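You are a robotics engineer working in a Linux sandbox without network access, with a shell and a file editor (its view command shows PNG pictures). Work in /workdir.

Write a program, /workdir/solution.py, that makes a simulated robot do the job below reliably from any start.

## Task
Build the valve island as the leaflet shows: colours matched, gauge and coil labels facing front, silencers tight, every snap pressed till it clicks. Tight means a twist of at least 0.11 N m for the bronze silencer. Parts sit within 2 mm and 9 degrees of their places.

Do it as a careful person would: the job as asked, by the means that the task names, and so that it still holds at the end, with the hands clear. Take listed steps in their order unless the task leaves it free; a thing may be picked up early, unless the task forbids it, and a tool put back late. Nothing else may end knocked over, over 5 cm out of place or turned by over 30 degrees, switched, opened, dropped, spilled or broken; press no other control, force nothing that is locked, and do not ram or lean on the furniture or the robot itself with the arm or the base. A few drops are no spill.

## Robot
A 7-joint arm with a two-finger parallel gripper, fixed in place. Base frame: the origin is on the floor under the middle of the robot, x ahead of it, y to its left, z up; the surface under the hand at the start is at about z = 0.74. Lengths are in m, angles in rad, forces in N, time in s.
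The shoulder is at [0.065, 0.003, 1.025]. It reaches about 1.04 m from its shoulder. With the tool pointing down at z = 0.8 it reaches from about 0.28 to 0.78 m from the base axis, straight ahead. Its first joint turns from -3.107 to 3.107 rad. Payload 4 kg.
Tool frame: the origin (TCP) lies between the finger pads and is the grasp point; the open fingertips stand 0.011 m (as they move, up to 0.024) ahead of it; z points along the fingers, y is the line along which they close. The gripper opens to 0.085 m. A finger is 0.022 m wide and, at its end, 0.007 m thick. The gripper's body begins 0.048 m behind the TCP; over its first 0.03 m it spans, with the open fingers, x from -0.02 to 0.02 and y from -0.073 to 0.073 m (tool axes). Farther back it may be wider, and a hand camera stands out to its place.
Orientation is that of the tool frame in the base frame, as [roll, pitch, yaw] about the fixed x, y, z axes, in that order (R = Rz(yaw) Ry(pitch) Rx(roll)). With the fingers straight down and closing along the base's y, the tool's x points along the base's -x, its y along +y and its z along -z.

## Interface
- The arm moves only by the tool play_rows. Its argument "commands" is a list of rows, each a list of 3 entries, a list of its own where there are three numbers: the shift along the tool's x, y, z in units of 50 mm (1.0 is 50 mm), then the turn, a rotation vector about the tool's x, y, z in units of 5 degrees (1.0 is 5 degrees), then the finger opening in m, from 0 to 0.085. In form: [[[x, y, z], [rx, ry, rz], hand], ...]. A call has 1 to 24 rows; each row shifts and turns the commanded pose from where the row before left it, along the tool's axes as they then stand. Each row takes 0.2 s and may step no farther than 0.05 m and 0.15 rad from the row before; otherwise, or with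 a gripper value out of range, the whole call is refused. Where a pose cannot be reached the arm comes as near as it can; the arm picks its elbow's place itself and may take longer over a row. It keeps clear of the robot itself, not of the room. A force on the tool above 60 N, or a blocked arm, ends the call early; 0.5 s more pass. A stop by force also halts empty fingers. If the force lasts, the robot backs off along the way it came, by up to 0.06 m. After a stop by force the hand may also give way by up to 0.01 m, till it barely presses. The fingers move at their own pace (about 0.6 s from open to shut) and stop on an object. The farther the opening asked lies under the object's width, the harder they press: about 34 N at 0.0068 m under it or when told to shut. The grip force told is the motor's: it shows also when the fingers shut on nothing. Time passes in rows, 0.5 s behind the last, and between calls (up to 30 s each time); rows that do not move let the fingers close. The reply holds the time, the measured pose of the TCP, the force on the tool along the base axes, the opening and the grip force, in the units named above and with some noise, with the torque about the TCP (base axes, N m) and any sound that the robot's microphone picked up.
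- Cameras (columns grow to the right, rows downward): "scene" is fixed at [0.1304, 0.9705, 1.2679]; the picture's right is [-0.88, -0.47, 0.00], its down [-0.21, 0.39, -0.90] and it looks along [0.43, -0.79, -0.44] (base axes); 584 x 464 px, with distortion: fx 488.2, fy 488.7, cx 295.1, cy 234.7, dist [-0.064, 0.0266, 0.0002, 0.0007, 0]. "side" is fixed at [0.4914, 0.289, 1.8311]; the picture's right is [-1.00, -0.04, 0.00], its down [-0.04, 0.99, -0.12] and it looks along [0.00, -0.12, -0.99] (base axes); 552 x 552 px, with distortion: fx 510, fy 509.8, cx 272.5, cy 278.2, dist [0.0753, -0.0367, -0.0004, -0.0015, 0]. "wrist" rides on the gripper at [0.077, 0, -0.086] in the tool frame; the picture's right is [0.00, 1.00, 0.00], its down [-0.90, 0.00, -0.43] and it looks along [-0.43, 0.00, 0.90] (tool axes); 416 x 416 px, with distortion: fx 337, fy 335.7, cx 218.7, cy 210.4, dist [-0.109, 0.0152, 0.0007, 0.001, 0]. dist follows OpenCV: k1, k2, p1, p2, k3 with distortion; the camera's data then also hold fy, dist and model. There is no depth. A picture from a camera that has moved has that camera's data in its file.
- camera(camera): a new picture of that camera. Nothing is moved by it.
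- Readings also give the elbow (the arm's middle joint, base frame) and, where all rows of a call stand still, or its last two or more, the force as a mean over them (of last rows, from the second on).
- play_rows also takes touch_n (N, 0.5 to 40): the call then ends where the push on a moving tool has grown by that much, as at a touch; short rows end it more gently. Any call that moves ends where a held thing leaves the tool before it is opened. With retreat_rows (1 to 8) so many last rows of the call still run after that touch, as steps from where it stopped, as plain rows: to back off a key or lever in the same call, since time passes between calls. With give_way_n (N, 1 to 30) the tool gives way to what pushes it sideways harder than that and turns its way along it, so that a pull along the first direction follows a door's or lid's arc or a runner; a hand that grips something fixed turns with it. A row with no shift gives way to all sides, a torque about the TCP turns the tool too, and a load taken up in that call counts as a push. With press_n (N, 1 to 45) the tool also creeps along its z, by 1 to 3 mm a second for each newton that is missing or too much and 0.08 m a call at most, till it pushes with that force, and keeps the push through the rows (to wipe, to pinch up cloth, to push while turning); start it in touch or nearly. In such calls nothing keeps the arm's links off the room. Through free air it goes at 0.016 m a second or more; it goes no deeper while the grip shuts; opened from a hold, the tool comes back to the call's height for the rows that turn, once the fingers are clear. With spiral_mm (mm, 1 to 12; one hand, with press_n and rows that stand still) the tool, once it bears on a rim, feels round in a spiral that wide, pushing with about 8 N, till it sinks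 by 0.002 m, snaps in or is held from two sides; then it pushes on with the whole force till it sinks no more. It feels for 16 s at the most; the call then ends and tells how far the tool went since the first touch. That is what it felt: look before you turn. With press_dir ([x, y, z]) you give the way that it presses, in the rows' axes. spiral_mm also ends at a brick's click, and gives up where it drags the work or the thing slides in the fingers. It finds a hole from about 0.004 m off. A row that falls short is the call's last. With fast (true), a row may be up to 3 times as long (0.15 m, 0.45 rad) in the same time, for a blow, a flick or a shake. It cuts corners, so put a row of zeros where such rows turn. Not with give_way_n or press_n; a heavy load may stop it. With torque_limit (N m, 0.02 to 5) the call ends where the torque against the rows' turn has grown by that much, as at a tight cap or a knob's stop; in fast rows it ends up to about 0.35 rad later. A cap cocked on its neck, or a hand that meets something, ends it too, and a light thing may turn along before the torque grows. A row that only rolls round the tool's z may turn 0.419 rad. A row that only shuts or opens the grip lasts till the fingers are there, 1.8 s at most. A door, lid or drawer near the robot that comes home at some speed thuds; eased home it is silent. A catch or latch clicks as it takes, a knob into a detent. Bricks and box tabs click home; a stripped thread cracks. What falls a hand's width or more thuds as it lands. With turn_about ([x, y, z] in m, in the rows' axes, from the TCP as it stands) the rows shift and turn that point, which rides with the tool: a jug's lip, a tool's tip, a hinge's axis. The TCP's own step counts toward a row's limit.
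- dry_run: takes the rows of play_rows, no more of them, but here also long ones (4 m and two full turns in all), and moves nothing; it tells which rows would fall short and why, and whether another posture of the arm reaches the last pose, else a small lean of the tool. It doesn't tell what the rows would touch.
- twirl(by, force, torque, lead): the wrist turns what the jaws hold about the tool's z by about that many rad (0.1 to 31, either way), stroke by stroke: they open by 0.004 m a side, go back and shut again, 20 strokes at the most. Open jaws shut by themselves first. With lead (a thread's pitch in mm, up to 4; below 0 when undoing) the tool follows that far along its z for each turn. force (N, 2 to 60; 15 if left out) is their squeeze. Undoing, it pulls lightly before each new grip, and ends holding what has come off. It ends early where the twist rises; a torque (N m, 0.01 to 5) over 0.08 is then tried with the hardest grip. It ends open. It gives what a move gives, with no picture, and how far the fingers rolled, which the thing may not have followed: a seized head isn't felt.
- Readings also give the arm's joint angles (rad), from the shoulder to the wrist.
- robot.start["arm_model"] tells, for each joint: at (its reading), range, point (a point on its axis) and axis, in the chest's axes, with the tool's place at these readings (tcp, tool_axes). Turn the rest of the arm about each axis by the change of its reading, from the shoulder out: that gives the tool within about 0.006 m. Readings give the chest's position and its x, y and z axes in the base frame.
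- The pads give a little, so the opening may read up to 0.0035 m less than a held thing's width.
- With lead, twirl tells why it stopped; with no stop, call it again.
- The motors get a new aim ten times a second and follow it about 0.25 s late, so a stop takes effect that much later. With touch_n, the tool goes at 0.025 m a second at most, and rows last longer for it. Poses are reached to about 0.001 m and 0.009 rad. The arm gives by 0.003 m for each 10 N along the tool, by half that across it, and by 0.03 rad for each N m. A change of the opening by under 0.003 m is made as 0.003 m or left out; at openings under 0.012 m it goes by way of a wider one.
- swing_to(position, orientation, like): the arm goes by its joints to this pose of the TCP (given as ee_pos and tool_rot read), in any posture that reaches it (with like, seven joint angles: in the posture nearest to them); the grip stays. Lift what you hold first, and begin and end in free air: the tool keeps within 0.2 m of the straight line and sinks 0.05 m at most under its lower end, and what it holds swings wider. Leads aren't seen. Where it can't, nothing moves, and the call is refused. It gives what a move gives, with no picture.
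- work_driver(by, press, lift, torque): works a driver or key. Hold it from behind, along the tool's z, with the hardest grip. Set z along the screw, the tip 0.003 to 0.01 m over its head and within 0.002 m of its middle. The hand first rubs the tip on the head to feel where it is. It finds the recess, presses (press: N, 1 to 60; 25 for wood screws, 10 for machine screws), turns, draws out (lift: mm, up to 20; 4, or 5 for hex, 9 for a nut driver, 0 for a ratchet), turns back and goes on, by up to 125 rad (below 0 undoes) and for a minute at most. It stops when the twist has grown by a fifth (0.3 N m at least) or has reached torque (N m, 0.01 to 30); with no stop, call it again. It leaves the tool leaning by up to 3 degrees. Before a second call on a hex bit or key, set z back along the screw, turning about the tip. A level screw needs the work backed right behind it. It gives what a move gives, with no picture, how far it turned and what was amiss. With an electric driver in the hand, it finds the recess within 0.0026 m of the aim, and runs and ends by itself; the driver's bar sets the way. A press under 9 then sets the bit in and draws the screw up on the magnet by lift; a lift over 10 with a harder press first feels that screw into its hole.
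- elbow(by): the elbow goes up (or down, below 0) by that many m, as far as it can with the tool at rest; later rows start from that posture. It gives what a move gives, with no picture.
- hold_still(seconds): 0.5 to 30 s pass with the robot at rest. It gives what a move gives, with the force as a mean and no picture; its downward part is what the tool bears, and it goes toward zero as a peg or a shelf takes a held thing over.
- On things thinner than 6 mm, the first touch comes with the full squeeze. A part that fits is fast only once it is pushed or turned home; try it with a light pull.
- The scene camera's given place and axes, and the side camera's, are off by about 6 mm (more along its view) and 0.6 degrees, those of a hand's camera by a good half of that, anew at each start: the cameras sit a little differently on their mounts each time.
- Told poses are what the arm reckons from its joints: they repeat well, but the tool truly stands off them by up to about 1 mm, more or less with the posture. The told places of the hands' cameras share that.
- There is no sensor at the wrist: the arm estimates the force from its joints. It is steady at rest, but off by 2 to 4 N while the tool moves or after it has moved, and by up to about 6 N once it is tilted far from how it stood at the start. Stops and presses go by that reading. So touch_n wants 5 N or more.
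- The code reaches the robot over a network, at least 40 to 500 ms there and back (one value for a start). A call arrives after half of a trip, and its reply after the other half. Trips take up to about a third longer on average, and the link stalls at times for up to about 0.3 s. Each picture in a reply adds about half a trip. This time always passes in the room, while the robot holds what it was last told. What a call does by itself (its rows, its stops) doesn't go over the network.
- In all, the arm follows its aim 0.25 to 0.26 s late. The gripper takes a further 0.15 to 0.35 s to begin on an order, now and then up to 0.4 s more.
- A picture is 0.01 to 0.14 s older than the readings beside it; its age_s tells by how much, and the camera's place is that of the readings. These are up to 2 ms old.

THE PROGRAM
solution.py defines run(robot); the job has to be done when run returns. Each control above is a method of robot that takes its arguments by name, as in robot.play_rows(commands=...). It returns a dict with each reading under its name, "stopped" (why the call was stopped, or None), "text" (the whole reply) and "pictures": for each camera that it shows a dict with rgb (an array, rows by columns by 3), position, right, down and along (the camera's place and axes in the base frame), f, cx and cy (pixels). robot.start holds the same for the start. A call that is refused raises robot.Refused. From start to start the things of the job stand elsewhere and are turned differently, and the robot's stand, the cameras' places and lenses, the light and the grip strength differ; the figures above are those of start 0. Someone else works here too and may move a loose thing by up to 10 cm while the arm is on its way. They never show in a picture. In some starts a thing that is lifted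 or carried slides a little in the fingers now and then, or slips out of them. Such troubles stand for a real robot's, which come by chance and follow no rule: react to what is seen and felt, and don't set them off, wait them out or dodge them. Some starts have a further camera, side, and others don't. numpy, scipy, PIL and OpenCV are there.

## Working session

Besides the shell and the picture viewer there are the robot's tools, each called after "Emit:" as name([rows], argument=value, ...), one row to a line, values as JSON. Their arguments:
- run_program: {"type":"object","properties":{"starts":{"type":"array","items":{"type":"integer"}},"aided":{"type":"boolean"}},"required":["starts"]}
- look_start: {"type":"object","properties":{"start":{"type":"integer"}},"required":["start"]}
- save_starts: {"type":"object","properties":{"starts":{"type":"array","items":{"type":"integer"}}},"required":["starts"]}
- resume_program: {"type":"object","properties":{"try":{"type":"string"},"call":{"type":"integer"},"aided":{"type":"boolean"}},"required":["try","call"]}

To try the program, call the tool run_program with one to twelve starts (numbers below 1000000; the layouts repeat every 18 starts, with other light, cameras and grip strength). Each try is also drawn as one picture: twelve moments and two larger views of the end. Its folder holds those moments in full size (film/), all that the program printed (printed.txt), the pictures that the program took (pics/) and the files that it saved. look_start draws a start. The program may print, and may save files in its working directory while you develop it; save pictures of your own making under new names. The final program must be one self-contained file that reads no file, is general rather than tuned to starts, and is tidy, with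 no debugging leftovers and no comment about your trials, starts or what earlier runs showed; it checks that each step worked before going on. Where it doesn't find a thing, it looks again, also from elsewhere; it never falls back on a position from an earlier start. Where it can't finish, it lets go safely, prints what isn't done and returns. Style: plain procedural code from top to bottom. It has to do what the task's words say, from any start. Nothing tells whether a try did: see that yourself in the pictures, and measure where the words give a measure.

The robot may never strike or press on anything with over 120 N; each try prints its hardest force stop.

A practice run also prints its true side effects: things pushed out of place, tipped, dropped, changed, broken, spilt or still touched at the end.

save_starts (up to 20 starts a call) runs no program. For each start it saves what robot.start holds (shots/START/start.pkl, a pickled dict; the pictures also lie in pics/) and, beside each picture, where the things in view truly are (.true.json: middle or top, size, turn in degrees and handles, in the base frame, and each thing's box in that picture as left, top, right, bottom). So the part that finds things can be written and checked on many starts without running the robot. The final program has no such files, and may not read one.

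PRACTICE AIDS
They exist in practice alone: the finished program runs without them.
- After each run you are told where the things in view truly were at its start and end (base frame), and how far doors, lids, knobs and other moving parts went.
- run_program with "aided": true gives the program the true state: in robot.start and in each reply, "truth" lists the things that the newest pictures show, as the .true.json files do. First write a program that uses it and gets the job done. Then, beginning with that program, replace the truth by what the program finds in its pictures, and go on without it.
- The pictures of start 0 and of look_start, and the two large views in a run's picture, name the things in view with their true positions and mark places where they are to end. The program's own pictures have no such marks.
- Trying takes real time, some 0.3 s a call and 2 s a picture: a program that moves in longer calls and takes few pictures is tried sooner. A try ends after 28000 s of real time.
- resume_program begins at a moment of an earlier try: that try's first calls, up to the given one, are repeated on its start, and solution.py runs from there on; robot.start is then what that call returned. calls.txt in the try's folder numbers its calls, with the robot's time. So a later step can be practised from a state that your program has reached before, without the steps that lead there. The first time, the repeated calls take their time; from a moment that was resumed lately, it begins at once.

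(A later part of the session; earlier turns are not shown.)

```bash
cd /workdir && cat src/e_arm.py src/f_world.py
```

```text
# ---------------------------------------------------------------- the arm

STATE = {}
CAMERA_ON_TOOL = pose([0.077, 0, -0.087], [0, -0.4445, 0]) @ pose(turn=[0, 0, 90 * DEG])


class Trouble(Exception):
    """A step did not work; it may be tried again."""


def listen(reply):
    STATE["clicks"] += any(sound in str(reply.get("heard")) for sound in ("snap", "click"))


def take_reading(reply):
    """Notes what the robot tells, and raises Trouble if the fingers have lost their part."""
    STATE["tool"] = pose(reply["ee_pos"], Rotation.from_euler("xyz", reply["tool_rot"]).as_rotvec())
    STATE["width"] = reply["width"]
    listen(reply)
    dev_reading(reply)  #DEV
    held = STATE["held"]
    if held and reply["width"] < held["width"] - 6.5 * MM:
        held.update(last=STATE["tool"][:3, 3], fallen=True)
        STATE["held"] = None
        raise Trouble("it slipped out of the fingers")
    return reply


def measure_arm(start):
    """Takes the shoulder's place and the lengths of the arm's parts from the robot's own data."""
    model = start["arm_model"]
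    points = np.array(model["point"])
    chest = np.array(start["chest position"])
    STATE["shoulder"] = chest + np.array(start["chest axes"]).T @ np.array([*points[0, :2], points[1, 2]])
    STATE["lengths"] = [np.linalg.norm(a - b) for a, b in
                        [(points[1], points[3]), (points[3], points[5]), (points[5], np.array(model["tcp"]))]]


def tool_pose(position, heading, lean=0.0):
    """Fingers down with the camera's side towards heading; lean swings the fingertips to that side."""
    return pose(position, [0, 0, heading]) @ pose(turn=[0, -lean, 0]) @ pose(turn=[np.pi, 0, 0])


def heading_of(tool):
    return np.arctan2(tool[0, 1], -tool[1, 1])


def bearing_of(point):
    return np.arctan2(*(point[:2] - STATE["shoulder"][:2])[::-1])


def posture_for(tool):
    """The joint angles with the elbow straight up, or None if the wrist is out of reach."""
    upper, fore, hand = STATE["lengths"]
    wrist = tool[:3, 3] - hand * tool[:3, 2] - STATE["shoulder"]
    span = np.linalg.norm(wrist)
    if not 0.27 < span < upper + fore - 0.012:
        return None
    bearing = np.arctan2(wrist[1], wrist[0])
    elbow = np.arccos((span ** 2 - upper ** 2 - fore ** 2) / (2 * upper * fore))
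    shoulder = np.arccos(wrist[2] / span) - np.arctan2(fore * np.sin(elbow), upper + fore * np.cos(elbow))
    forearm = pose(turn=[0, 0, bearing]) @ pose(turn=[0, shoulder + elbow, 0])
    local = forearm[:3, :3].T @ tool[:3, :3]
    roll = np.arctan2(local[1, 2], local[0, 2])
    roll = wrapped(2 * roll) / 2
    local = pose(turn=[0, 0, -roll])[:3, :3] @ local
    bend = np.arctan2(local[0, 2], local[2, 2])
    return np.array([bearing, shoulder, 0, elbow, roll, bend, np.arctan2(-local[1, 0], -local[1, 1])])


def in_reach(tool):
    joints = posture_for(tool)
    return (joints is not None and 0.2 < joints[5] < 1.95 and abs(joints[6]) < 2.85
            and abs(wrapped(heading_of(tool) - bearing_of(tool[:3, 3]))) < 2.85)


def rows_through(poses, opening, step=0.045, turn=0.14):
    """The rows that take the tool in straight lines from where it is through the poses."""
    rows, here = [], STATE["tool"]
    for goal in poses:
        shift, rotation = goal[:3, 3] - here[:3, 3], turn_of(inverse(here) @ goal)
        n = max(1, int(np.ceil(max(np.linalg.norm(shift) / step, np.linalg.norm(rotation) / turn))))
        for k in range(n):
            axes = (here @ pose(turn=rotation * k / n))[:3, :3]
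            rows.append([(shift @ axes / n / 0.05).tolist(), (rotation / n / (5 * DEG)).tolist(), opening])
        here = goal
    return rows


def still_rows(count):
    return [[[0, 0, 0], [0, 0, 0], STATE["opening"]]] * count


def play(rows, **options):
    """Plays the rows, 24 to a call, until one of the calls is stopped."""
    for k in range(0, len(rows), 24):
        reply = take_reading(STATE["robot"].play_rows(commands=rows[k:k + 24], **options))
        if reply["stopped"]:
            break
    return reply


def move(*poses, step=0.045, turn=0.14, **options):
    return play(rows_through(poses, STATE["opening"], step, turn), **options)


def move_exactly(goal):
    """The joints stick a little, so the last of the way is made up in small corrections."""
    for _ in range(4):
        if np.linalg.norm((STATE["tool"] - goal)[:2, 3]) > 0.3 * MM:
            play(rows_through([goal], STATE["opening"], 0.015) + still_rows(1))


def lower_to(goal, force=8, step=5 * MM):
    """Goes down to the goal unless something is touched before; returns how far above it the tool ends."""
    move(goal, step=step, touch_n=force)
    return STATE["tool"][2, 3] - goal[2, 3]


def press_down(force, rows=6, **options):
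    return play(still_rows(rows), press_n=force, press_dir=(-UP @ STATE["tool"][:3, :3]).tolist(), **options)


def set_fingers(opening):
    STATE["opening"] = float(np.clip(opening, 0, FULL_OPENING))
    return play(still_rows(3))


def swing_to(goal):
    """Goes through free air to a pose, in the posture that the plans assume."""
    angles = Rotation.from_matrix(goal[:3, :3]).as_euler("xyz")
    like = posture_for(goal) * [1, 1, 1, 1, -1, 1, -1]
    take_reading(STATE["robot"].swing_to(position=goal[:3, 3].tolist(), orientation=angles.tolist(), like=like.tolist()))


def tool_for_view(target, heading, lean, distance):
    """The tool's pose from which the camera looks straight at the target."""
    tool = tool_pose([0, 0, 0], heading, lean)
    return placed(tool, target - carry_points(tool @ STATE["camera"], [0, 0, distance]))


# ---------------------------------------------------------------- what lies where

DOWN, TOP, LEFT, RIGHT, FRONT, BACK = (0, 0, -1), (0, 0, 1), (-1, 0, 0), (1, 0, 0), (0, -1, 0), (0, 1, 0)

# rests: the sides on which a thing may lie; usual: how many of them are tried unless it has fallen.
# stand: the height of its lowest point over the bench when it stands upright in a holder.
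# grips: the axis along which the fingers close, the width there, the points to hold, how far the tips pass them, a cost.
# entry: the height over its seat at which a part first meets the island; sits: where it stays before it is pushed.
# push: the force that takes it home; crown: where the fingertips can press on it.
KINDS = {
    "valve": {"rests": [DOWN, LEFT, RIGHT, BACK, FRONT, (0, -0.92, 0.39), (0, 0.47, 0.88)], "usual": 3, "round": False,
              "grips": [(0, 28, [(0, 8, 19), (0, 16, 24), (0, 0, 17), (0, -14, 16)], 9, 0), (1, 64, [(0, 0, 14)], 9, 0.3),
                        (2, 38, [(0, 16, 19)], 9, 0.6)],
              "entry": 8.5, "sits": 1.5, "push": 31, "crown": (0, 8, 38)},
    "plate": {"rests": [DOWN, TOP, LEFT, RIGHT], "usual": 1, "round": False,
              "grips": [(0, 28, [(0, 0, 10), (0, 12, 10), (0, -12, 10)], 7, 0), (1, 64, [(0, 0, 9.5)], 6, 0.3),
                        (2, 17, [(0, 0, 8.5)], 9, 0.6)],
              "entry": 8.5, "sits": 1.5, "push": 31, "crown": (0, 0, 17)},
    "coil": {"rests": [DOWN, TOP, LEFT, RIGHT, BACK, FRONT], "usual": 1, "round": False,
             "grips": [(0, 24, [(0, 0, 16), (0, 0, 22)], 9, 0), (1, 36, [(0, -5, 14), (0, -5, 21)], 6, 0.3),
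                       (2, 28, [(0, 0, 14)], 9, 0.6)],
             "entry": 35, "sits": 0, "push": 8},
    "cap": {"rests": [DOWN, TOP, FRONT], "usual": 1, "round": True,
            "grips": [(0, 17, [(0, 0, 8)], 6, 0)],
            "entry": 7.5, "sits": 1.5, "push": 19, "crown": (0, 0, 13)},
    "silencer": {"rests": [DOWN, FRONT, TOP], "usual": 1, "stand": 16, "round": True,
                 "grips": [(0, 20, [(0, 0, 29), (0, 0, 23)], 9, 0)],
                 "entry": 8, "sits": 5.3, "push": 7},
    "gauge": {"rests": [DOWN, BACK, FRONT, (0.94, 0, -0.33), (-0.94, 0, -0.33)], "usual": 1, "stand": 7, "round": False,
              "grips": [(0, 40, [(0, 0, 31)], 9, 0), (1, 24, [(0, 0, 31)], 9, 3)],
              "entry": 17, "sits": 1.5, "push": 28, "crown": (0, 0, 51)},
    "fitting": {"rests": [FRONT, TOP], "usual": 1, "round": True,
                "grips": [(0, 18.5, [(0, 0, 12)], 9, 0)],
                "entry": 17, "sits": 5.5, "push": 28, "crown": (0, 0, 28)},
    "holder": {"rests": [DOWN], "usual": 1, "round": False},
}


def list_things():
    """Everything of the job, large things first; none has a pose until it is seen."""
    listed = [("rail", "rail", "alloy", rail_shape()), ("leaflet", "leaflet", "white", leaflet_shape())]
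    listed += [(f"{c} valve", "valve", c, valve_shape(c)) for c in COLOURS]
    listed += [(f"holder {k}", "holder", "white", holder_shape()) for k in (1, 2)]
    listed += [(f"silencer {k}", "silencer", "bronze", silencer_shape()) for k in (1, 2)]
    listed += [("gauge", "gauge", "black", gauge_shape()), ("blanking plate", "plate", "black", plate_shape())]
    listed += [(f"coil {k}", "coil", "black", coil_shape()) for k in (1, 2, 3, 4)]
    listed += [("fitting", "fitting", "white", fitting_shape())]
    listed += [(f"{c} cap", "cap", c, cap_shape(c)) for c in COLOURS]
    return {name: {"name": name, "kind": kind, "paint": paint, "shape": s, "pose": None, "sure": False,
                   "fixed": kind not in KINDS, "fallen": False, "last": None, "seen_in": None, "misses": []} for name, kind, paint, s in listed}


def known(*but):
    """The things whose place is sure, but for the given ones."""
    return [t for t in STATE["things"].values() if t["sure"] and all(t["name"] != b["name"] for b in but)]


def middle_of(thing):
    return carry_points(thing["pose"], thing["shape"]["middle"])


def on_rail(x, y, z):
    return STATE["things"]["rail"]["pose"] @ pose(np.array([x, y, z]) * MM)


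def resting(s, side, heading, place):
    """The pose of a shape that lies on one side, with its middle over the place."""
    tip = Rotation.align_vectors([DOWN], [side])[0].as_rotvec()
    a = pose(turn=[0, 0, heading]) @ pose(turn=tip)
    offset = carry_points(a, s["middle"])
    offset[2] = carry_points(a, s["corners"])[:, 2].min()
    return placed(a, place - offset)


def on_work_area(points):
    """Whether points lie on the part of the bench where the kit can be."""
    local = carry_points(inverse(on_rail(0, 0, 0)), points)
    return ((np.abs(local[..., 0]) < 0.64) & (local[..., 1] < 0.33) & (points[..., 0] > 0.235)
            & (np.linalg.norm(points[..., :2] - STATE["shoulder"][:2], axis=-1) < 0.98))


GRID = 4


def grid_rays(view):
    rows, columns = view["rgb"].shape[:2]
    pixels = np.stack(np.meshgrid(np.arange(0, columns, GRID), np.arange(0, rows, GRID)), -1) + (GRID - 1) / 2
    return pixels, rays_of(view, pixels)


def cover_of(view, things):
    """The pixels that the things cover, with a margin."""
    pixels, rays = grid_rays(view)
    hit = np.isfinite(cast(things, view["pose"][:3, 3], rays)[0]).reshape(pixels.shape[:2]).astype(np.uint8)
    hit = cv2.resize(hit, view["rgb"].shape[1::-1], interpolation=cv2.INTER_NEAREST)
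    return cv2.dilate(hit, np.ones((7, 7), np.uint8)) > 0


def weigh_colours(view):
    """Rates each pixel from -1 to 1 for each paint, as a face that looks sideways and as one that looks up."""
    pixels, _ = grid_rays(view)
    size = view["rgb"].shape[1::-1]
    view["area"] = np.ones(size[::-1], bool)
    if STATE["things"]["rail"]["sure"]:
        area = on_work_area(on_level(view, pixels, STATE["bench"])).reshape(pixels.shape[:2])
        view["area"] = cv2.resize(area.astype(np.uint8), size, interpolation=cv2.INTER_NEAREST) > 0
    bare = view["area"] & ~cover_of(view, view["hand"] + known())
    if bare.mean() < 0.03:
        bare[:] = True
    colour = view["rgb"] / np.median(view["rgb"][bare], 0)
    view["colour"] = colour.astype(np.float32)
    tint = (colour - colour.mean(2, keepdims=True)) / (colour.sum(2, keepdims=True) + 0.3)
    strength = np.linalg.norm(tint, axis=2)
    level = np.log(colour.mean(2) + 0.02).astype(np.float32)
    shade = np.zeros_like(level)
    for band in (0.35, 0.2):
        bench = (bare & (strength < 0.05) & (np.abs(level - shade) < band)).astype(np.float32)
        total, share = (cv2.resize(cv2.GaussianBlur(m[::GRID, ::GRID], (0, 0), 7), size) for m in (bench * level, bench))
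        shade = total / (share + 0.01)
    level = level - shade
    coloured = np.clip((strength - 0.07) / 0.03, 0, 1)
    gains = np.zeros((len(PAINTS), 2, *level.shape), np.float32)
    for k, faces in enumerate(zip(PAINT_SIDE, PAINT_TOP)):
        for up, paint in enumerate(faces):
            own = (paint - paint.mean()) / (paint.sum() + 0.3)
            if np.linalg.norm(own) > 0.1:
                along = tint @ unit(own)
                gains[k, up] = np.clip(np.minimum((along - 0.075) / 0.04, (along / (strength + 1e-6) - 0.88) / 0.05), -1, 1)
            else:
                expected = np.log(paint.mean())
                beyond = np.sign(expected) * level - min(abs(expected) / 3, 0.35)
                gains[k, up] = np.clip(beyond / 0.12, -1, 1) * min(1, abs(expected) / 0.7) * (1 - coloured) - coloured
    view["gains"] = gains


def take_view():
    """A picture of the hand camera, taken at rest."""
    take_reading(STATE["robot"].hold_still(seconds=0.5))
    reply = STATE["robot"].camera(camera="wrist")
    listen(reply)
    DEV["cam"] = reply  #DEV
    picture = reply["pictures"]["wrist"]
    view = make_view(picture)
    view["tool"] = STATE["tool"]
    view["pose"] = view["tool"] @ STATE["camera"]
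    view["hand"] = [{"shape": hand_shape(STATE["width"]), "pose": view["tool"]}]
    dev_keep(picture, view)  #DEV
    weigh_colours(view)
    return view


def visible_skin(thing, view, others, most=400):
    """Points of the thing's skin that the camera sees: their places, areas and ratings, and the share seen."""
    s, a, eye = thing["shape"], thing["pose"], view["pose"][:3, 3]
    points, normals = carry_points(a, s["skin"]), s["skin_normal"] @ a[:3, :3].T
    facing = np.sum(unit(eye - points) * normals, 1)
    index = np.flatnonzero(facing > 0.1)
    stride = 1 + len(index) // most
    index = index[::stride]
    rays, distance = unit(points[index] - eye), np.linalg.norm(points[index] - eye, axis=1)
    own = cast([thing], eye, rays)[0] > distance - 0.03 * MM
    index, rays, distance = index[own], rays[own], distance[own]
    area = s["skin_area"][index] * facing[index] * stride
    seen = inside_picture(view, project(view, points[index]), 2) & (cast(others, eye, rays)[0] > distance - 1 * MM)
    index = index[seen]
    return points[index], area[seen], (s["skin_paint"][index], (normals[index, 2] > 0.5).astype(int)), area[seen].sum() / max(area.sum(), 1e-12)


def gains_at(view, gains, face, points):
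    pixels = project(view, points)
    inside = inside_picture(view, pixels, 0)
    column, row = np.where(inside[..., None], pixels + 0.5, 0).astype(int).T
    return gains[face[0], face[1], row.T, column.T] * inside


def in_sight(thing, view):
    return inside_picture(view, project(view, middle_of(thing)), -0.5 * thing["shape"]["radius"] * view["lens"][0, 0]
                          / np.linalg.norm(middle_of(thing) - view["pose"][:3, 3]))


def colour_match(thing, views, others):
    """How well the pictures have the thing's colours, from -1 to 1, and the largest share of it that one shows."""
    gain, total, best = 0.0, 1e-9, 0.0
    for view in views:
        points, area, face, share = visible_skin(thing, view, view["hand"] + others)
        level = np.abs(np.log(np.where(face[1][:, None], PAINT_TOP[face[0]], PAINT_SIDE[face[0]]))).max(1)
        gain += np.sum(area * gains_at(view, view["gains"], face, points))
        total += np.sum(area * np.minimum(level / 0.7, 1))
        best = max(best, share)
    return gain / total, best


FLAT = [6 * MM, 6 * MM, 0.02 * MM, 1e-4, 1e-4, 0.15]
FREE = [5 * MM, 5 * MM, 5 * MM, 0.2, 0.2, 0.2]


def neighbours(thing, reach=0.12):
    centre = middle_of(thing)
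    return [t for t in known(thing) if np.linalg.norm(middle_of(t) - centre) < t["shape"]["radius"] + reach]


def assess(thing, at, views, spread=FLAT):
    """Fits the thing to the pictures from a first pose, and rates the fit by edges and colours."""
    trial = dict(thing, pose=at)
    others = neighbours(trial)
    views = [v for v in views if in_sight(trial, v)]
    if len(views) > 3:
        views = sorted(views, key=lambda v: -visible_skin(trial, v, v["hand"] + others, 60)[3] ** 2
                       / np.linalg.norm(v["pose"][:3, 3] - at[:3, 3]))[:3]
    trial["edges"] = refine(trial, views, others, spread, reaches=(5, 3, 1.5))
    trial["colours"], trial["seen"] = colour_match(trial, views, others)
    trial["merit"] = trial["edges"] + trial["colours"]
    return trial


def is_convincing(trial):
    return trial["seen"] > 0.45 and trial["edges"] > 0.5 and trial["colours"] > 0.3 and trial["merit"] > 1.1


def guesses_at(thing, view, gains, pixel, sides, level):
    """The most likely poses of a thing that lies on a level and shows at a pixel."""
    s, kind = thing["shape"], KINDS[thing["kind"]]
    steps = np.linspace(-1, 1, 11) * np.clip(0.6 * s["radius"], 8 * MM, 25 * MM)
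    shifts = np.array([(x, y, 0) for x in steps for y in steps])
    guesses = []
    for side in sides:
        height = carry_points(resting(s, side, 0, np.zeros(3)), s["middle"])[2]
        stand = kind.get("stand", 0) * MM * (side == DOWN)
        place = on_level(view, [pixel], level + stand + 1.3 * height)[0] - 1.3 * height * UP
        headings = [0] if kind["round"] and side in (DOWN, TOP) else np.arange(24) * 15 * DEG
        scored = []
        for heading in headings:
            a = resting(s, side, heading, place)
            points, area, face, _ = visible_skin({"shape": s, "pose": a}, view, [], 200)
            score = gains_at(view, gains, face, points + shifts[:, None]) @ area
            scored.append((score.max(), pose(shifts[score.argmax()]) @ a))
        guesses += [g for k, g in enumerate(scored) if g[0] >= max(scored[k - 1][0], scored[(k + 1) % len(scored)][0])]
    guesses.sort(key=lambda g: -g[0])
    return [a for score, a in guesses[:5] if score > max(0, 0.6 * guesses[0][0])]


def blobs_of(view, paint, free, level):
    """Patches of a paint among the free pixels: their area in square metres, their middle pixel and their place."""
    gain = view["gains"][PAINT_INDEX[paint]]
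    patch = ((gain[1] > 0.3) & free).astype(np.uint8)
    count, _, stats, centres = cv2.connectedComponentsWithStats(cv2.morphologyEx(patch, cv2.MORPH_OPEN, np.ones((3, 3))))
    if count < 2:
        return []
    places = on_level(view, centres[1:], level)
    areas = stats[1:, 4] * (np.linalg.norm(places - view["pose"][:3, 3], axis=1) / view["lens"][0, 0]) ** 2
    return [b for b in zip(areas, centres[1:], places) if b[0] > 40 * MM ** 2]


def find_rail(views):
    """The rail is known by its red and its blue label, four stations apart."""
    rail, level = STATE["things"]["rail"], STATE["bench"] + RAIL_TOP * MM
    red, blue = ([b[2] for v in views for b in blobs_of(v, c, ~cover_of(v, v["hand"]), level) if b[0] < 900 * MM ** 2]
                 for c in ("red", "blue"))
    best = (0.3, None)
    for a, b in [(a, b) for a in red for b in blue if abs(np.linalg.norm(a - b) - 0.184) < 0.012]:
        guess = pose((a + b) / 2, [0, 0, np.arctan2(*(b - a)[1::-1])]) @ pose([0, 40 * MM, -RAIL_TOP * MM])
        best = max(best, (colour_match(dict(rail, pose=guess), views, [])[0], guess), key=lambda g: g[0])
    rail["pose"], rail["sure"] = best[1], best[1] is not None
    if rail["sure"]:
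        refine(rail, [v for v in views if in_sight(rail, v)], [], FLAT, reaches=(8, 5, 3))


def calibrate(views):
    """Finds the camera's true place on the tool and the rail's pose from several views of the rail."""
    rail, marks = STATE["things"]["rail"], []
    for view in views:
        trial = dict(rail)
        if refine(trial, [view], [], [8 * MM] * 3 + [0.015] * 3, reaches=(12, 8, 5, 3, 2)) > 0.5:
            marks.append(edge_marks(view, trial, [], 1.5))
    if len(marks) < 4:
        raise Trouble("the rail was not seen clearly")
    first = rail["pose"]

    def unpack(x):
        return CAMERA_ON_TOOL @ pose(x[:3], x[3:6]), pose(x[6:9]) @ first @ pose(turn=[0, 0, x[9]])

    def errors(x):
        camera, a = unpack(x)
        return np.concatenate([mark_errors(m, pose(x[10 + 3 * k:13 + 3 * k]) @ a, m["view"]["tool"] @ camera)
                               for k, m in enumerate(marks)])

    spread = np.array([4 * MM] * 3 + [0.008] * 3 + [20 * MM] * 3 + [0.1] + [0.03 * MM] * 3 * len(marks))
    x = np.zeros(len(spread))
    for tolerance in (10, 3, 1, 1):
        x = settle(errors, np.concatenate([m["weight"] for m in marks]), spread, x, tolerance)
    STATE["camera"], rail["pose"] = unpack(x)
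    STATE["bench"] = rail["pose"][2, 3]
    log("cal", len(marks), x[:6], rail["pose"][:3, 3], turn_of(rail["pose"]) / DEG, np.median(np.abs(errors(x))))  #DEV


def find_leaflet(views):
    """The leaflet stands behind the rail: a white strip with bare bench before it and at its ends."""
    leaflet = STATE["things"]["leaflet"]
    strip = np.arange(-205, 206, 10)
    white = [(x, 0.57 * z - 1, z) for x in strip for z in (6, 12)] + [(x, 0.57 * z, z) for x in (-204, 204) for z in range(20, 90, 6)]
    bare = [(x, y, 0) for x in strip for y in (-6, -14)] + [(x, 0.57 * z, z) for x in (-222, 222) for z in range(20, 90, 6)]
    points, sign = np.array(white + bare) * MM, np.array([1] * len(white) + [-1] * len(bare))
    shifts = np.array([(x, y, 0) for x in np.arange(-350, 351, 14) for y in np.arange(130, 381, 7)]) * MM
    maps = [(v, v["gains"] * ~cover_of(v, v["hand"] + known())) for v in views]
    best = (-np.inf, None)
    for heading in np.arange(-24, 25, 2) * DEG:
        spread = carry_points(on_rail(0, 0, 0), carry_points(pose(turn=[0, 0, heading]), points) + shifts[:, None])
        score = sum(gains_at(v, gains, (PAINT_INDEX["white"], 1), spread) @ sign for v, gains in maps)
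        best = max(best, (score.max(), on_rail(0, 0, 0) @ pose(shifts[score.argmax()], [0, 0, heading])), key=lambda g: g[0])
    leaflet["pose"], leaflet["sure"] = best[1], True
    refine(leaflet, views, known(leaflet), FLAT, reaches=(8, 5, 3))


def claim_patches(views, wanted, paint):
    """Gives the patches of a paint that no known thing explains to the wanted things that fit them."""
    tried = []
    for view in views:
        view["free"] = view["area"] & ~cover_of(view, view["hand"] + known())
    while any(t["paint"] == paint for t in wanted):
        blobs = [(k, *b) for k, v in enumerate(views) for b in blobs_of(v, paint, v["free"], STATE["bench"] + 15 * MM)]
        blobs = [b for b in blobs if sum(np.linalg.norm(b[3] - p) < 12 * MM for _, p in tried) < 2
                 and all(k != b[0] or np.linalg.norm(b[3] - p) > 5 * MM for k, p in tried)]
        if not blobs or len(tried) > 30:
            return
        k, area, pixel, place = max(blobs, key=lambda b: b[1])
        tried.append((k, place))
        near = [t for t in wanted if t["paint"] == paint and t["shape"]["radius"] ** 2 > area / 5
                and (not t["sure"] or np.linalg.norm(middle_of(t) - place) < 0.14)]
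        near = {t["kind"]: t for t in sorted(near, key=lambda t: (not t["sure"], t["fallen"]))}
        gains, trials = views[k]["gains"] * views[k]["free"], []
        for thing in near.values():
            kind = KINDS[thing["kind"]]
            sides = kind["rests"] if thing["fallen"] else kind["rests"][:kind["usual"]]
            trials += [assess(thing, a, views) for a in guesses_at(thing, views[k], gains, pixel, sides, STATE["bench"])]
        trials = [t for t in trials if is_convincing(t)]
        if trials:
            best = max(trials, key=lambda t: t["merit"] + 10 * t["shape"]["radius"])
            thing = STATE["things"][best["name"]]
            dev_accept(thing, best)  #DEV
            thing.update(pose=best["pose"], sure=True, seen_in=views)
            wanted[:] = [t for t in wanted if t is not thing]
            for view in views:
                view["free"] &= ~cover_of(view, [thing])


def update_world(views):
    """Confirms the loose things that the pictures should show, and looks for those that are missing or may have moved."""
    wanted = []
    for thing in [t for t in STATE["things"].values() if not t["fixed"]]:
        if thing["pose"] is not None and any(in_sight(thing, v) for v in views):
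            trial = assess(thing, thing["pose"], views)
            if is_convincing(trial):
                thing.update(pose=trial["pose"] if trial["seen"] > 0.7 else thing["pose"], sure=True, seen_in=views)
                continue
            if trial["seen"] > 0.6:
                dev_lost(thing, trial)  #DEV
                thing["sure"] = False
        wanted.append(thing)
    for paint in ["bronze"] + COLOURS + ["black", "white"]:
        claim_patches(views, wanted, paint)


def read_label(plate, view):
    """Turns the blanking plate's pose round if its label reads upside down."""
    letters = np.zeros((200, 600), np.uint8)
    cv2.putText(letters, "SPARE", (10, 150), cv2.FONT_HERSHEY_SIMPLEX, 4, 255, 14)
    left, top, width, height = cv2.boundingRect(letters)
    word = cv2.resize(letters[top:top + height, left:left + width].astype(np.float32), (160, 37), interpolation=cv2.INTER_AREA)
    word = cv2.Sobel(cv2.GaussianBlur(np.pad(word, 4), (0, 0), 3), cv2.CV_32F, 1, 0)
    x, y = np.meshgrid(np.arange(-94, 95) / 8, np.arange(34, -35, -1) / 8)
    label, poses, scores = np.stack([x, y, np.full_like(x, 17)], -1) * MM, [], []
    for turn in (0, np.pi):
        poses.append(plate["pose"] @ pose(turn=[0, 0, turn]))
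        ink = -sample(view["rgb"], project(view, carry_points(poses[-1], label))).mean(2)
        scores.append(cv2.matchTemplate(cv2.Sobel(ink, cv2.CV_32F, 1, 0), word, cv2.TM_CCOEFF_NORMED).max())
    log("  label", scores)  #DEV
    if plate["pose"][2, 2] > -0.5:
        plate["pose"] = poses[np.argmax(scores)]
```

```bash
cd /workdir && cat src/g_plan.py src/dev.py src/x_res.py src/x_run.py lg.sh
```

```text
# ---------------------------------------------------------------- room for the hand

MAP_CORNER, MAP_SIZE = np.array([-0.1, -1.0]), np.array([1500, 2200])
TALLEST_PART, TRAVEL_MARGIN = 60 * MM, 12


def cells_of(points):
    return np.clip((points[:, :2] - MAP_CORNER) / MM + 0.5, 0, MAP_SIZE - 1).astype(np.int32)


def height_map(margin, but=None):
    """How high things stand over each square mm of the bench, when they are widened by a margin in mm."""
    heights = np.full(MAP_SIZE[::-1], STATE["bench"], np.float32)
    things = [t for t in STATE["things"].values() if t["pose"] is not None and t is not but]
    solids = [carry_points(t["pose"], q["corners"]) for t in things for q in t["shape"]["solids"] if not q["flat"]]
    for corners in sorted(solids, key=lambda c: c[:, 2].max()):
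        outline = cv2.convexHull(cells_of(corners))
        cv2.fillConvexPoly(heights, outline, corners[:, 2].max())
        cv2.polylines(heights, [outline], True, corners[:, 2].max(), 2 * margin)
    return heights


def headroom(heights, tool, points):
    """By how much points that ride with the tool stand above the map."""
    points = carry_points(tool, points)
    x, y = cells_of(points).T
    return (points[:, 2] - heights[y, x]).min()


def moving_points():
    held = STATE["held"]
    if held:
        skin = np.vstack([held["shape"]["skin"], held["shape"]["corners"]])
        return np.vstack([hand_shape(held["width"])["points"], carry_points(held["in_hand"], skin)])
    return np.vstack([hand_shape(opening)["points"] for opening in (0.02, FULL_OPENING)])


def way_between(start, goal):
    """Poses along a straight line, turning the way round that the wrist allows; every fourth is a row's end."""
    headings = [bearing_of(a[:3, 3]) + wrapped(heading_of(a) - bearing_of(a[:3, 3])) for a in (start, goal)]
    first, last = (pose(turn=[0, 0, -h]) @ placed(a, 0) for a, h in zip((start, goal), headings))
    tilt, turn, shift = turn_of(last @ inverse(first)), headings[1] - headings[0], (goal - start)[:3, 3]
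    rows = int(max(np.linalg.norm(shift) / 0.04, np.hypot(turn, np.linalg.norm(tilt)) / 0.13)) + 1
    return [pose(start[:3, 3] + s * shift, [0, 0, headings[0] + s * turn]) @ pose(turn=s * tilt) @ first
            for s in np.arange(1, 4 * rows + 1) / (4 * rows)]


def lifted_clear(way, heights, points):
    """The ends of the way's rows, lifted so that the hand rises, passes over everything and sinks again."""
    needed = np.array([a[2, 3] + max(0, TRAVEL_MARGIN * MM - headroom(heights, a, points)) for a in way])
    levels = np.array([needed[max(0, k - 3):k + 4].max() for k in range(0, len(way), 4)])
    levels = np.minimum(np.maximum.accumulate(levels), np.maximum.accumulate(levels[::-1])[::-1])
    return [raised(a, level - a[2, 3]) for a, level in zip(way[::4], levels)] + [raised(way[-1], needed[-1] - way[-1][2, 3])]


def travel(goal):
    """Takes the tool to the goal, or as low above it as is safe; empty fingers open on the way."""
    heights, points = np.maximum(height_map(TRAVEL_MARGIN), STATE["bench"] + TALLEST_PART), moving_points()
    start = STATE["tool"]
    middle = (start + goal)[:3, 3] / 2
    nearer = pose(STATE["shoulder"], [0, 0, bearing_of(middle)]) @ pose([0.45, 0, 0])
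    heading = np.mean([wrapped(heading_of(a) - bearing_of(a[:3, 3])) for a in (start, goal)]) + bearing_of(middle)
    via = tool_pose([*nearer[:2, 3], middle[2]], heading)
    way = lifted_clear([start] + way_between(start, goal), heights, points)
    if not all(in_reach(a) for a in way[2:-2]):
        log("  detour")  #DEV
        way = lifted_clear([start] + way_between(start, via) + way_between(via, goal), heights, points)
    if way[0][2, 3] > start[2, 3] + 4 * MM:
        move(raised(start, min(way[0][2, 3] - start[2, 3], 0.02)), step=0.01)
        move(way[0], step=0.025)
    if not STATE["held"]:
        STATE["opening"] = FULL_OPENING
    reply = move(*way[1:])
    off = inverse(way[-1]) @ STATE["tool"]
    if np.linalg.norm(off[:3, 3]) > 0.012 or np.linalg.norm(turn_of(off)) > 0.06:
        raise Trouble(f"the arm did not get there ({reply['stopped']})")


# ---------------------------------------------------------------- choosing a grasp

# From roomy to tight: how much wider than the part the fingers open, their margin to other things, and the cost.
FITS = [(12, 5, 0.0), (9, 3, 0.5), (7, 2, 1.2), (5, 1, 3.0)]
STEEPEST, STOP_COST = 62 * DEG, 4.0
GRASPS = {}


def grasps_of(thing):
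    """All ways to hold a part, as poses of the tool in the part's frame."""
    if thing["kind"] not in GRASPS:
        grasps = GRASPS[thing["kind"]] = []
        for axis, width, points, deepest, cost in KINDS[thing["kind"]]["grips"]:
            closing, first, second = np.roll(np.eye(3), -axis, 0)
            hand = hand_shape((width + FITS[-1][0]) * MM)["points"]
            hand = hand[hand[:, 2] > -0.085]
            for angle, flip, rank, depth in product(np.arange(24) * 15 * DEG, (1, -1), range(len(points)), range(deepest, -1, -3)):
                along = np.cos(angle) * first + np.sin(angle) * second
                tool = pose(np.array(points[rank]) * MM + along * (depth * MM - tip_reach(width * MM)))
                tool[:3, :3] = np.c_[np.cross(flip * closing, along), flip * closing, along]
                bite = depth + 11 * min(abs(np.sin(angle)), abs(np.cos(angle)))
                if bite >= 3 and distance_to(thing["shape"], carry_points(tool, hand)).min() > 1 * MM:
                    grasps.append({"tool": tool, "width": width * MM, "cost": cost + 0.4 * rank + (deepest - depth) ** 2 / 40})
    return GRASPS[thing["kind"]]


def tool_cost(tool, width, maps, steepest=STEEPEST):
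    """How awkward it is to have the hand at a pose round a part of this width, and how far it can open there."""
    lean = np.arccos(min(1, -tool[2, 2]))
    if lean < steepest and abs(tool[2, 1]) < 0.4 and in_reach(tool) and in_reach(raised(tool, 0.07)):
        twist = wrapped(heading_of(tool) - bearing_of(tool[:3, 3]))
        for (spare, _, cost), heights in zip(FITS, maps):
            if all(headroom(heights, tool, hand_shape(w)["points"]) > 1.4 * MM for w in (width, width + spare * MM)):
                return cost + (lean / 0.6) ** 2 + (twist / 2.5) ** 2 + 10 * tool[2, 1] ** 2, width + spare * MM
    return np.inf, width


def ways_to_hold(thing, at, maps, steepest=STEEPEST):
    """For each grasp, the cost of using it on the part at a pose, the opening and that pose; round parts may spin."""
    grasps = grasps_of(thing)
    costs, details = np.full(len(grasps), np.inf), [None] * len(grasps)
    axes = np.array([g["tool"][:3, :3] for g in grasps])
    for spin in np.arange(24) * 15 * DEG if KINDS[thing["kind"]]["round"] else [0]:
        a = at @ pose(turn=[0, 0, spin])
        rise = a[2, :3] @ axes
        for k in np.flatnonzero((rise[:, 2] < -np.cos(steepest)) & (np.abs(rise[:, 1]) < 0.4)):
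            cost, opening = tool_cost(a @ grasps[k]["tool"], grasps[k]["width"], maps, steepest)
            if cost < costs[k]:
                costs[k], details[k] = cost, (a, opening)
    return costs, details


def missed(thing, tool):
    """The cost of taking a part in a way that has failed before."""
    return sum(np.exp(-np.linalg.norm(turn_of(inverse(miss) @ tool))) for miss in thing["misses"])


def free_site(thing):
    """A place on the bench, in easy reach and far from other things, where a part can be set down."""
    room = cv2.distanceTransform((height_map(1, thing) < STATE["bench"] + 1 * MM).astype(np.uint8), cv2.DIST_L2, 5) * MM
    spots = np.array([pose(turn=[0, 0, bearing])[:3, 0] * radius + STATE["shoulder"]
                      for bearing in np.arange(-44, 59, 2) * DEG for radius in np.arange(0.36, 0.6, 0.02)])
    spots[:, 2] = STATE["bench"]
    spots = spots[on_work_area(spots) & (spots[:, 0] > 0.34)]
    x, y = cells_of(spots).T
    radius = np.linalg.norm((spots - STATE["shoulder"])[:, :2], axis=1)
    return spots[np.argmax(np.minimum(room[y, x], 0.1) - 0.15 * np.abs(radius - 0.48)
                           - 0.05 * np.linalg.norm(spots - middle_of(thing), axis=1))]


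def plan_rough_move(thing, maps):
    """Where no proper grasp has room: a pinch across the part's middle that takes it to a free site as it lies."""
    points = carry_points(thing["pose"], thing["shape"]["skin"])
    narrowest = min(grip[1] for grip in KINDS[thing["kind"]]["grips"]) * MM
    middle, site, best = np.average(points, 0, thing["shape"]["skin_area"]), free_site(thing), (np.inf, None)
    away = pose(site * [1, 1, 0], [0, 0, bearing_of(site) - bearing_of(middle)]) @ pose(-middle * [1, 1, 0])
    away = raised(away, STATE["bench"] - points[:, 2].min())
    for heading, lean, aside, depth in product(np.arange(-180, 180, 10) * DEG, np.arange(-3, 5) * 15 * DEG, (0, 5, -5), (7, 4, 1)):
        tool = tool_pose(middle, heading, lean) @ pose([aside * MM, 0, depth * MM - tip_reach(narrowest)])
        local = carry_points(inverse(tool), points)
        between = local[(np.abs(local[:, 0]) < 11 * MM) & (local[:, 2] < tip_reach(narrowest)), 1]
        tool, width = tool @ pose([0, (between.min() + between.max()) / 2, 0]), np.ptp(between)
        cost, opening = tool_cost(tool, width, maps)
        cost += 40 * width + 0.1 * abs(aside) + (7 - depth) ** 2 / 20 + 0.15 * np.linalg.norm(turn_of(inverse(STATE["tool"]) @ tool))
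        if (cost + missed(thing, tool) < best[0] and width < 0.072 and in_reach(away @ tool)
                and headroom(maps[-1], tool, hand_shape(narrowest)["points"]) > 1 * MM
                and distance_to(thing["shape"], carry_points(inverse(thing["pose"]) @ tool, hand_shape(opening)["points"])).min() > 0):
            best = (cost + missed(thing, tool), {
                "grasp": inverse(thing["pose"]) @ tool, "width": narrowest, "widest": opening, "from": thing["pose"],
                "opening": opening, "to": away @ thing["pose"], "release": opening, "home": False})
            best[1]["cost"] = cost + 100  #DEV
    if best[1] is None:
        raise Trouble("the fingers have no room to take it")
    return best[1]


def plan_move(thing, seat):
    """The best next move for a part: to its seat, or to a stop on the bench from which it can be taken better."""
    kind, grasps = KINDS[thing["kind"]], grasps_of(thing)
    maps = [height_map(margin, thing) for _, margin, _ in FITS]
    sides = [s for s in kind["rests"] if max(np.abs(s)) == 1 and not (s == DOWN and "stand" in kind)]
    own = np.array([g["cost"] for g in grasps])
    start, picks = ways_to_hold(thing, thing["pose"], maps)
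    for k in np.flatnonzero(np.isfinite(start)):
        tool = picks[k][0] @ grasps[k]["tool"]
        start[k] += own[k] + 0.15 * np.linalg.norm(turn_of(inverse(STATE["tool"]) @ tool))
        start[k] += missed(thing, tool)
    end, puts = ways_to_hold(thing, seat, maps, 32 * DEG if DOWN in sides else STEEPEST)
    totals, ends = [start + 1.5 * end], [puts]
    if totals[0].min() > STOP_COST + 2 and np.isfinite(start).any():
        site = free_site(thing)
        stops = [ways_to_hold(thing, resting(thing["shape"], side, turn_of(seat)[2] + turn, site), maps)
                 for side in sides for turn in np.arange(8) * 45 * DEG]
        costs = np.array([c for c, _ in stops])
        between = np.array([(own + c + costs).min(1) for c in costs]) + STOP_COST
        onward = (own + costs + 1.5 * end).min(1)
        for _ in range(2):
            onward = np.minimum(onward, (between + onward).min(1))
        totals += list(start + costs + STOP_COST + onward[:, None])
        ends += [d for _, d in stops]
    stop, k = np.unravel_index(np.argmin(totals), np.shape(totals))
    if not np.isfinite(totals[stop][k]):
        return plan_rough_move(thing, maps)
    return {"grasp": grasps[k]["tool"], "width": grasps[k]["width"], "widest": grasps[k]["width"] + 2.5 * MM,
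            "from": picks[k][0], "opening": picks[k][1], "to": ends[stop][k][0], "release": ends[stop][k][1], "home": stop == 0,
            "cost": totals[stop][k],  #DEV
            }


import pickle, time  #DEV
DEV = {"n": 0, "tag": "", "t0": time.time(), "truth": {}}  #DEV
def dev_reading(r):  #DEV
    DEV["reply"] = r  #DEV
    if r.get("heard") or (r.get("stopped") and "changed by as much as was asked" not in r["stopped"]): log("   .", r.get("heard") or "", (r.get("stopped") or "")[:150], "w", r["width"], r["ee_pos"])  #DEV
def dev_keep(picture, view):  #DEV
    DEV["n"] += 1; view["n"] = DEV["n"]  #DEV
    world = {k: (t["pose"], t["sure"], t["fixed"], t["fallen"]) for k, t in STATE.get("things", {}).items()}  #DEV
    pickle.dump(dict(picture=picture, tool=view["tool"], width=STATE["width"], camera=STATE["camera"], truth=DEV.get("cam", {}).get("truth"), world=world, held=(STATE["held"]["name"], STATE["held"].get("in_hand")) if STATE.get("held") else None, bench=STATE.get("bench"), t=DEV["reply"]["t"], joints=DEV["reply"].get("joint angles")), open(f"v{DEV['n']:03d}.pkl", "wb"))  #DEV
def log(*a):  #DEV
    with np.printoptions(suppress=True, precision=4, linewidth=200):  #DEV
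        print(f"[{DEV['reply']['t']:.0f}s v{DEV['n']}]", *a, file=DEV.setdefault("f", open("log.txt", "a")), flush=True)  #DEV
def tell(tag, goal=None):  #DEV
    r = DEV["reply"]  #DEV
    skip = ("t", "ee_pos", "tool_rot", "ft_force", "ft_torque", "width", "finger_force", "joint angles", "elbow", "chest position", "chest axes", "text", "pictures", "truth", "joints allow a turn about the tool's z of", "mean force", "heard")  #DEV
    log("   ", tag, ((STATE["tool"] - goal)[:3, 3] / MM).round(1) if goal is not None else "", "F", np.round(r["ft_force"]), "w", round(r["width"] / MM, 1), r["finger_force"], {k: v for k, v in r.items() if k not in skip and not k.startswith("stopped") and v is not None} or "", "stop" if r.get("stopped") else "")  #DEV
def ecs(t): return "e/c/s " + " ".join(f"{t[k]:.2f}" for k in ("edges", "colours", "seen"))  #DEV
def dev_accept(thing, t):  #DEV
    log("  found", thing["name"], middle_of(t), "up", t["pose"][2, :3].round(2), "yaw", round(np.arctan2(t["pose"][1, 0], t["pose"][0, 0]) / DEG), ecs(t))  #DEV
def dev_lost(thing, t):  #DEV
    log("  lost", thing["name"], middle_of(t), ecs(t))  #DEV
def dev_tool(a): return f"h{heading_of(a) / DEG:.0f} l{np.arcsin(np.clip(a[2, 0], -1, 1)) / DEG:.0f}"  #DEV
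def dev_plan(thing, p):  #DEV
    tip = carry_points(p["grasp"], [0, 0, tip_reach(p["width"])]) / MM  #DEV
    log("  plan", thing["name"], middle_of(thing), f"cost {p['cost']:.1f} w{p['width'] / MM:.0f} tip", tip.round(), dev_tool(p["from"] @ p["grasp"]), f"o{p['opening'] / MM:.0f} ->", "home" if p["home"] else (p["to"][:3, 3].round(2), p["to"][2, :3].round(1)), dev_tool(p["to"] @ p["grasp"]), f"o{p['release'] / MM:.0f}")  #DEV
def dev_grip(thing, trial, view, edges, alls):  #DEV
    a = inverse(view["tool"]) @ trial["pose"]; m = thing["shape"]["middle"]  #DEV
    log("  grip", round(edges, 2), ((carry_points(a, m) - carry_points(thing["in_hand"], m)) / MM).round(1), (turn_of(a @ inverse(thing["in_hand"])) / DEG).round(1), "w", STATE["width"], np.round(alls, 2))  #DEV
def dev_check(thing, t):  #DEV
    log("  check", ecs(t), ((middle_of(t) - middle_of(thing)) / MM).round(1), (turn_of(t["pose"] @ inverse(thing["pose"])) / DEG).round(1))  #DEV
def resume(robot, run, n):
    d = pickle.load(open(f"/workdir/runs/{run}/v{n:03d}.pkl", "rb"))
    STATE.update(robot=robot, opening=FULL_OPENING, camera=d["camera"], things=list_things(), held=None, clicks=0, bench=d["bench"])
    take_reading(robot.start)
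    measure_arm(pickle.load(open("/workdir/shots/0/start.pkl", "rb")))
    for k, (p, s, f, fa) in d["world"].items(): STATE["things"][k].update(pose=p, sure=s, fixed=f, fallen=fa)
    if d["held"]:
        t = STATE["held"] = STATE["things"][d["held"][0]]; t["in_hand"] = d["held"][1]
        t["width"] = min((g[1] * MM for g in KINDS[t["kind"]]["grips"]), key=lambda w: abs(w - d["width"])); STATE["opening"] = t["width"] - 10 * MM
    DEV["n"] = n
    steps = leaflet_steps()
    for s in sum(steps, []):
        for t in known():
            if t["fixed"] and t["kind"] == s["kind"] and np.linalg.norm((t["pose"] - on_rail(*s["place"]))[:3, 3]) < 0.01: s["part"] = t
    return steps


def run(robot):
    resume(robot, "010_start2", 70)
    thing = STATE["things"]["fitting"]
    tool = best_from_above(thing, carry_points(thing["pose"], np.array(KINDS[thing["kind"]]["crown"]) * MM), 0)
    log(dev_tool(tool))
    travel(tool); set_fingers(0)
    move(raised(tool, STATE["tool"][2, 3] - tool[2, 3]), step=0.01)
    lower_to(raised(tool, -4 * MM), 6, 3 * MM); tell("touch", tool)
    for force in (6, 10, 14, 18, 22, 26, 30, 35, 40):
        press_down(force); tell(f"press {force}", tool)
    press_down(2, 3)
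    is_in_place(thing, None)
    for turn in (-70, 70): 
        v = look_at(middle_of(thing), turn * DEG, 0.17)
        dev_check(thing, assess(thing, thing["pose"], [v], [1 * MM, 1 * MM, 3 * MM, 0.03, 0.03, 0.1]))
#!/bin/bash
# lg.sh run [pattern]
grep -v "eased\|  down\| shut\|before\| aim\|changed by as much" /workdir/runs/$1/log.txt | cut -c1-${W:-190}
```

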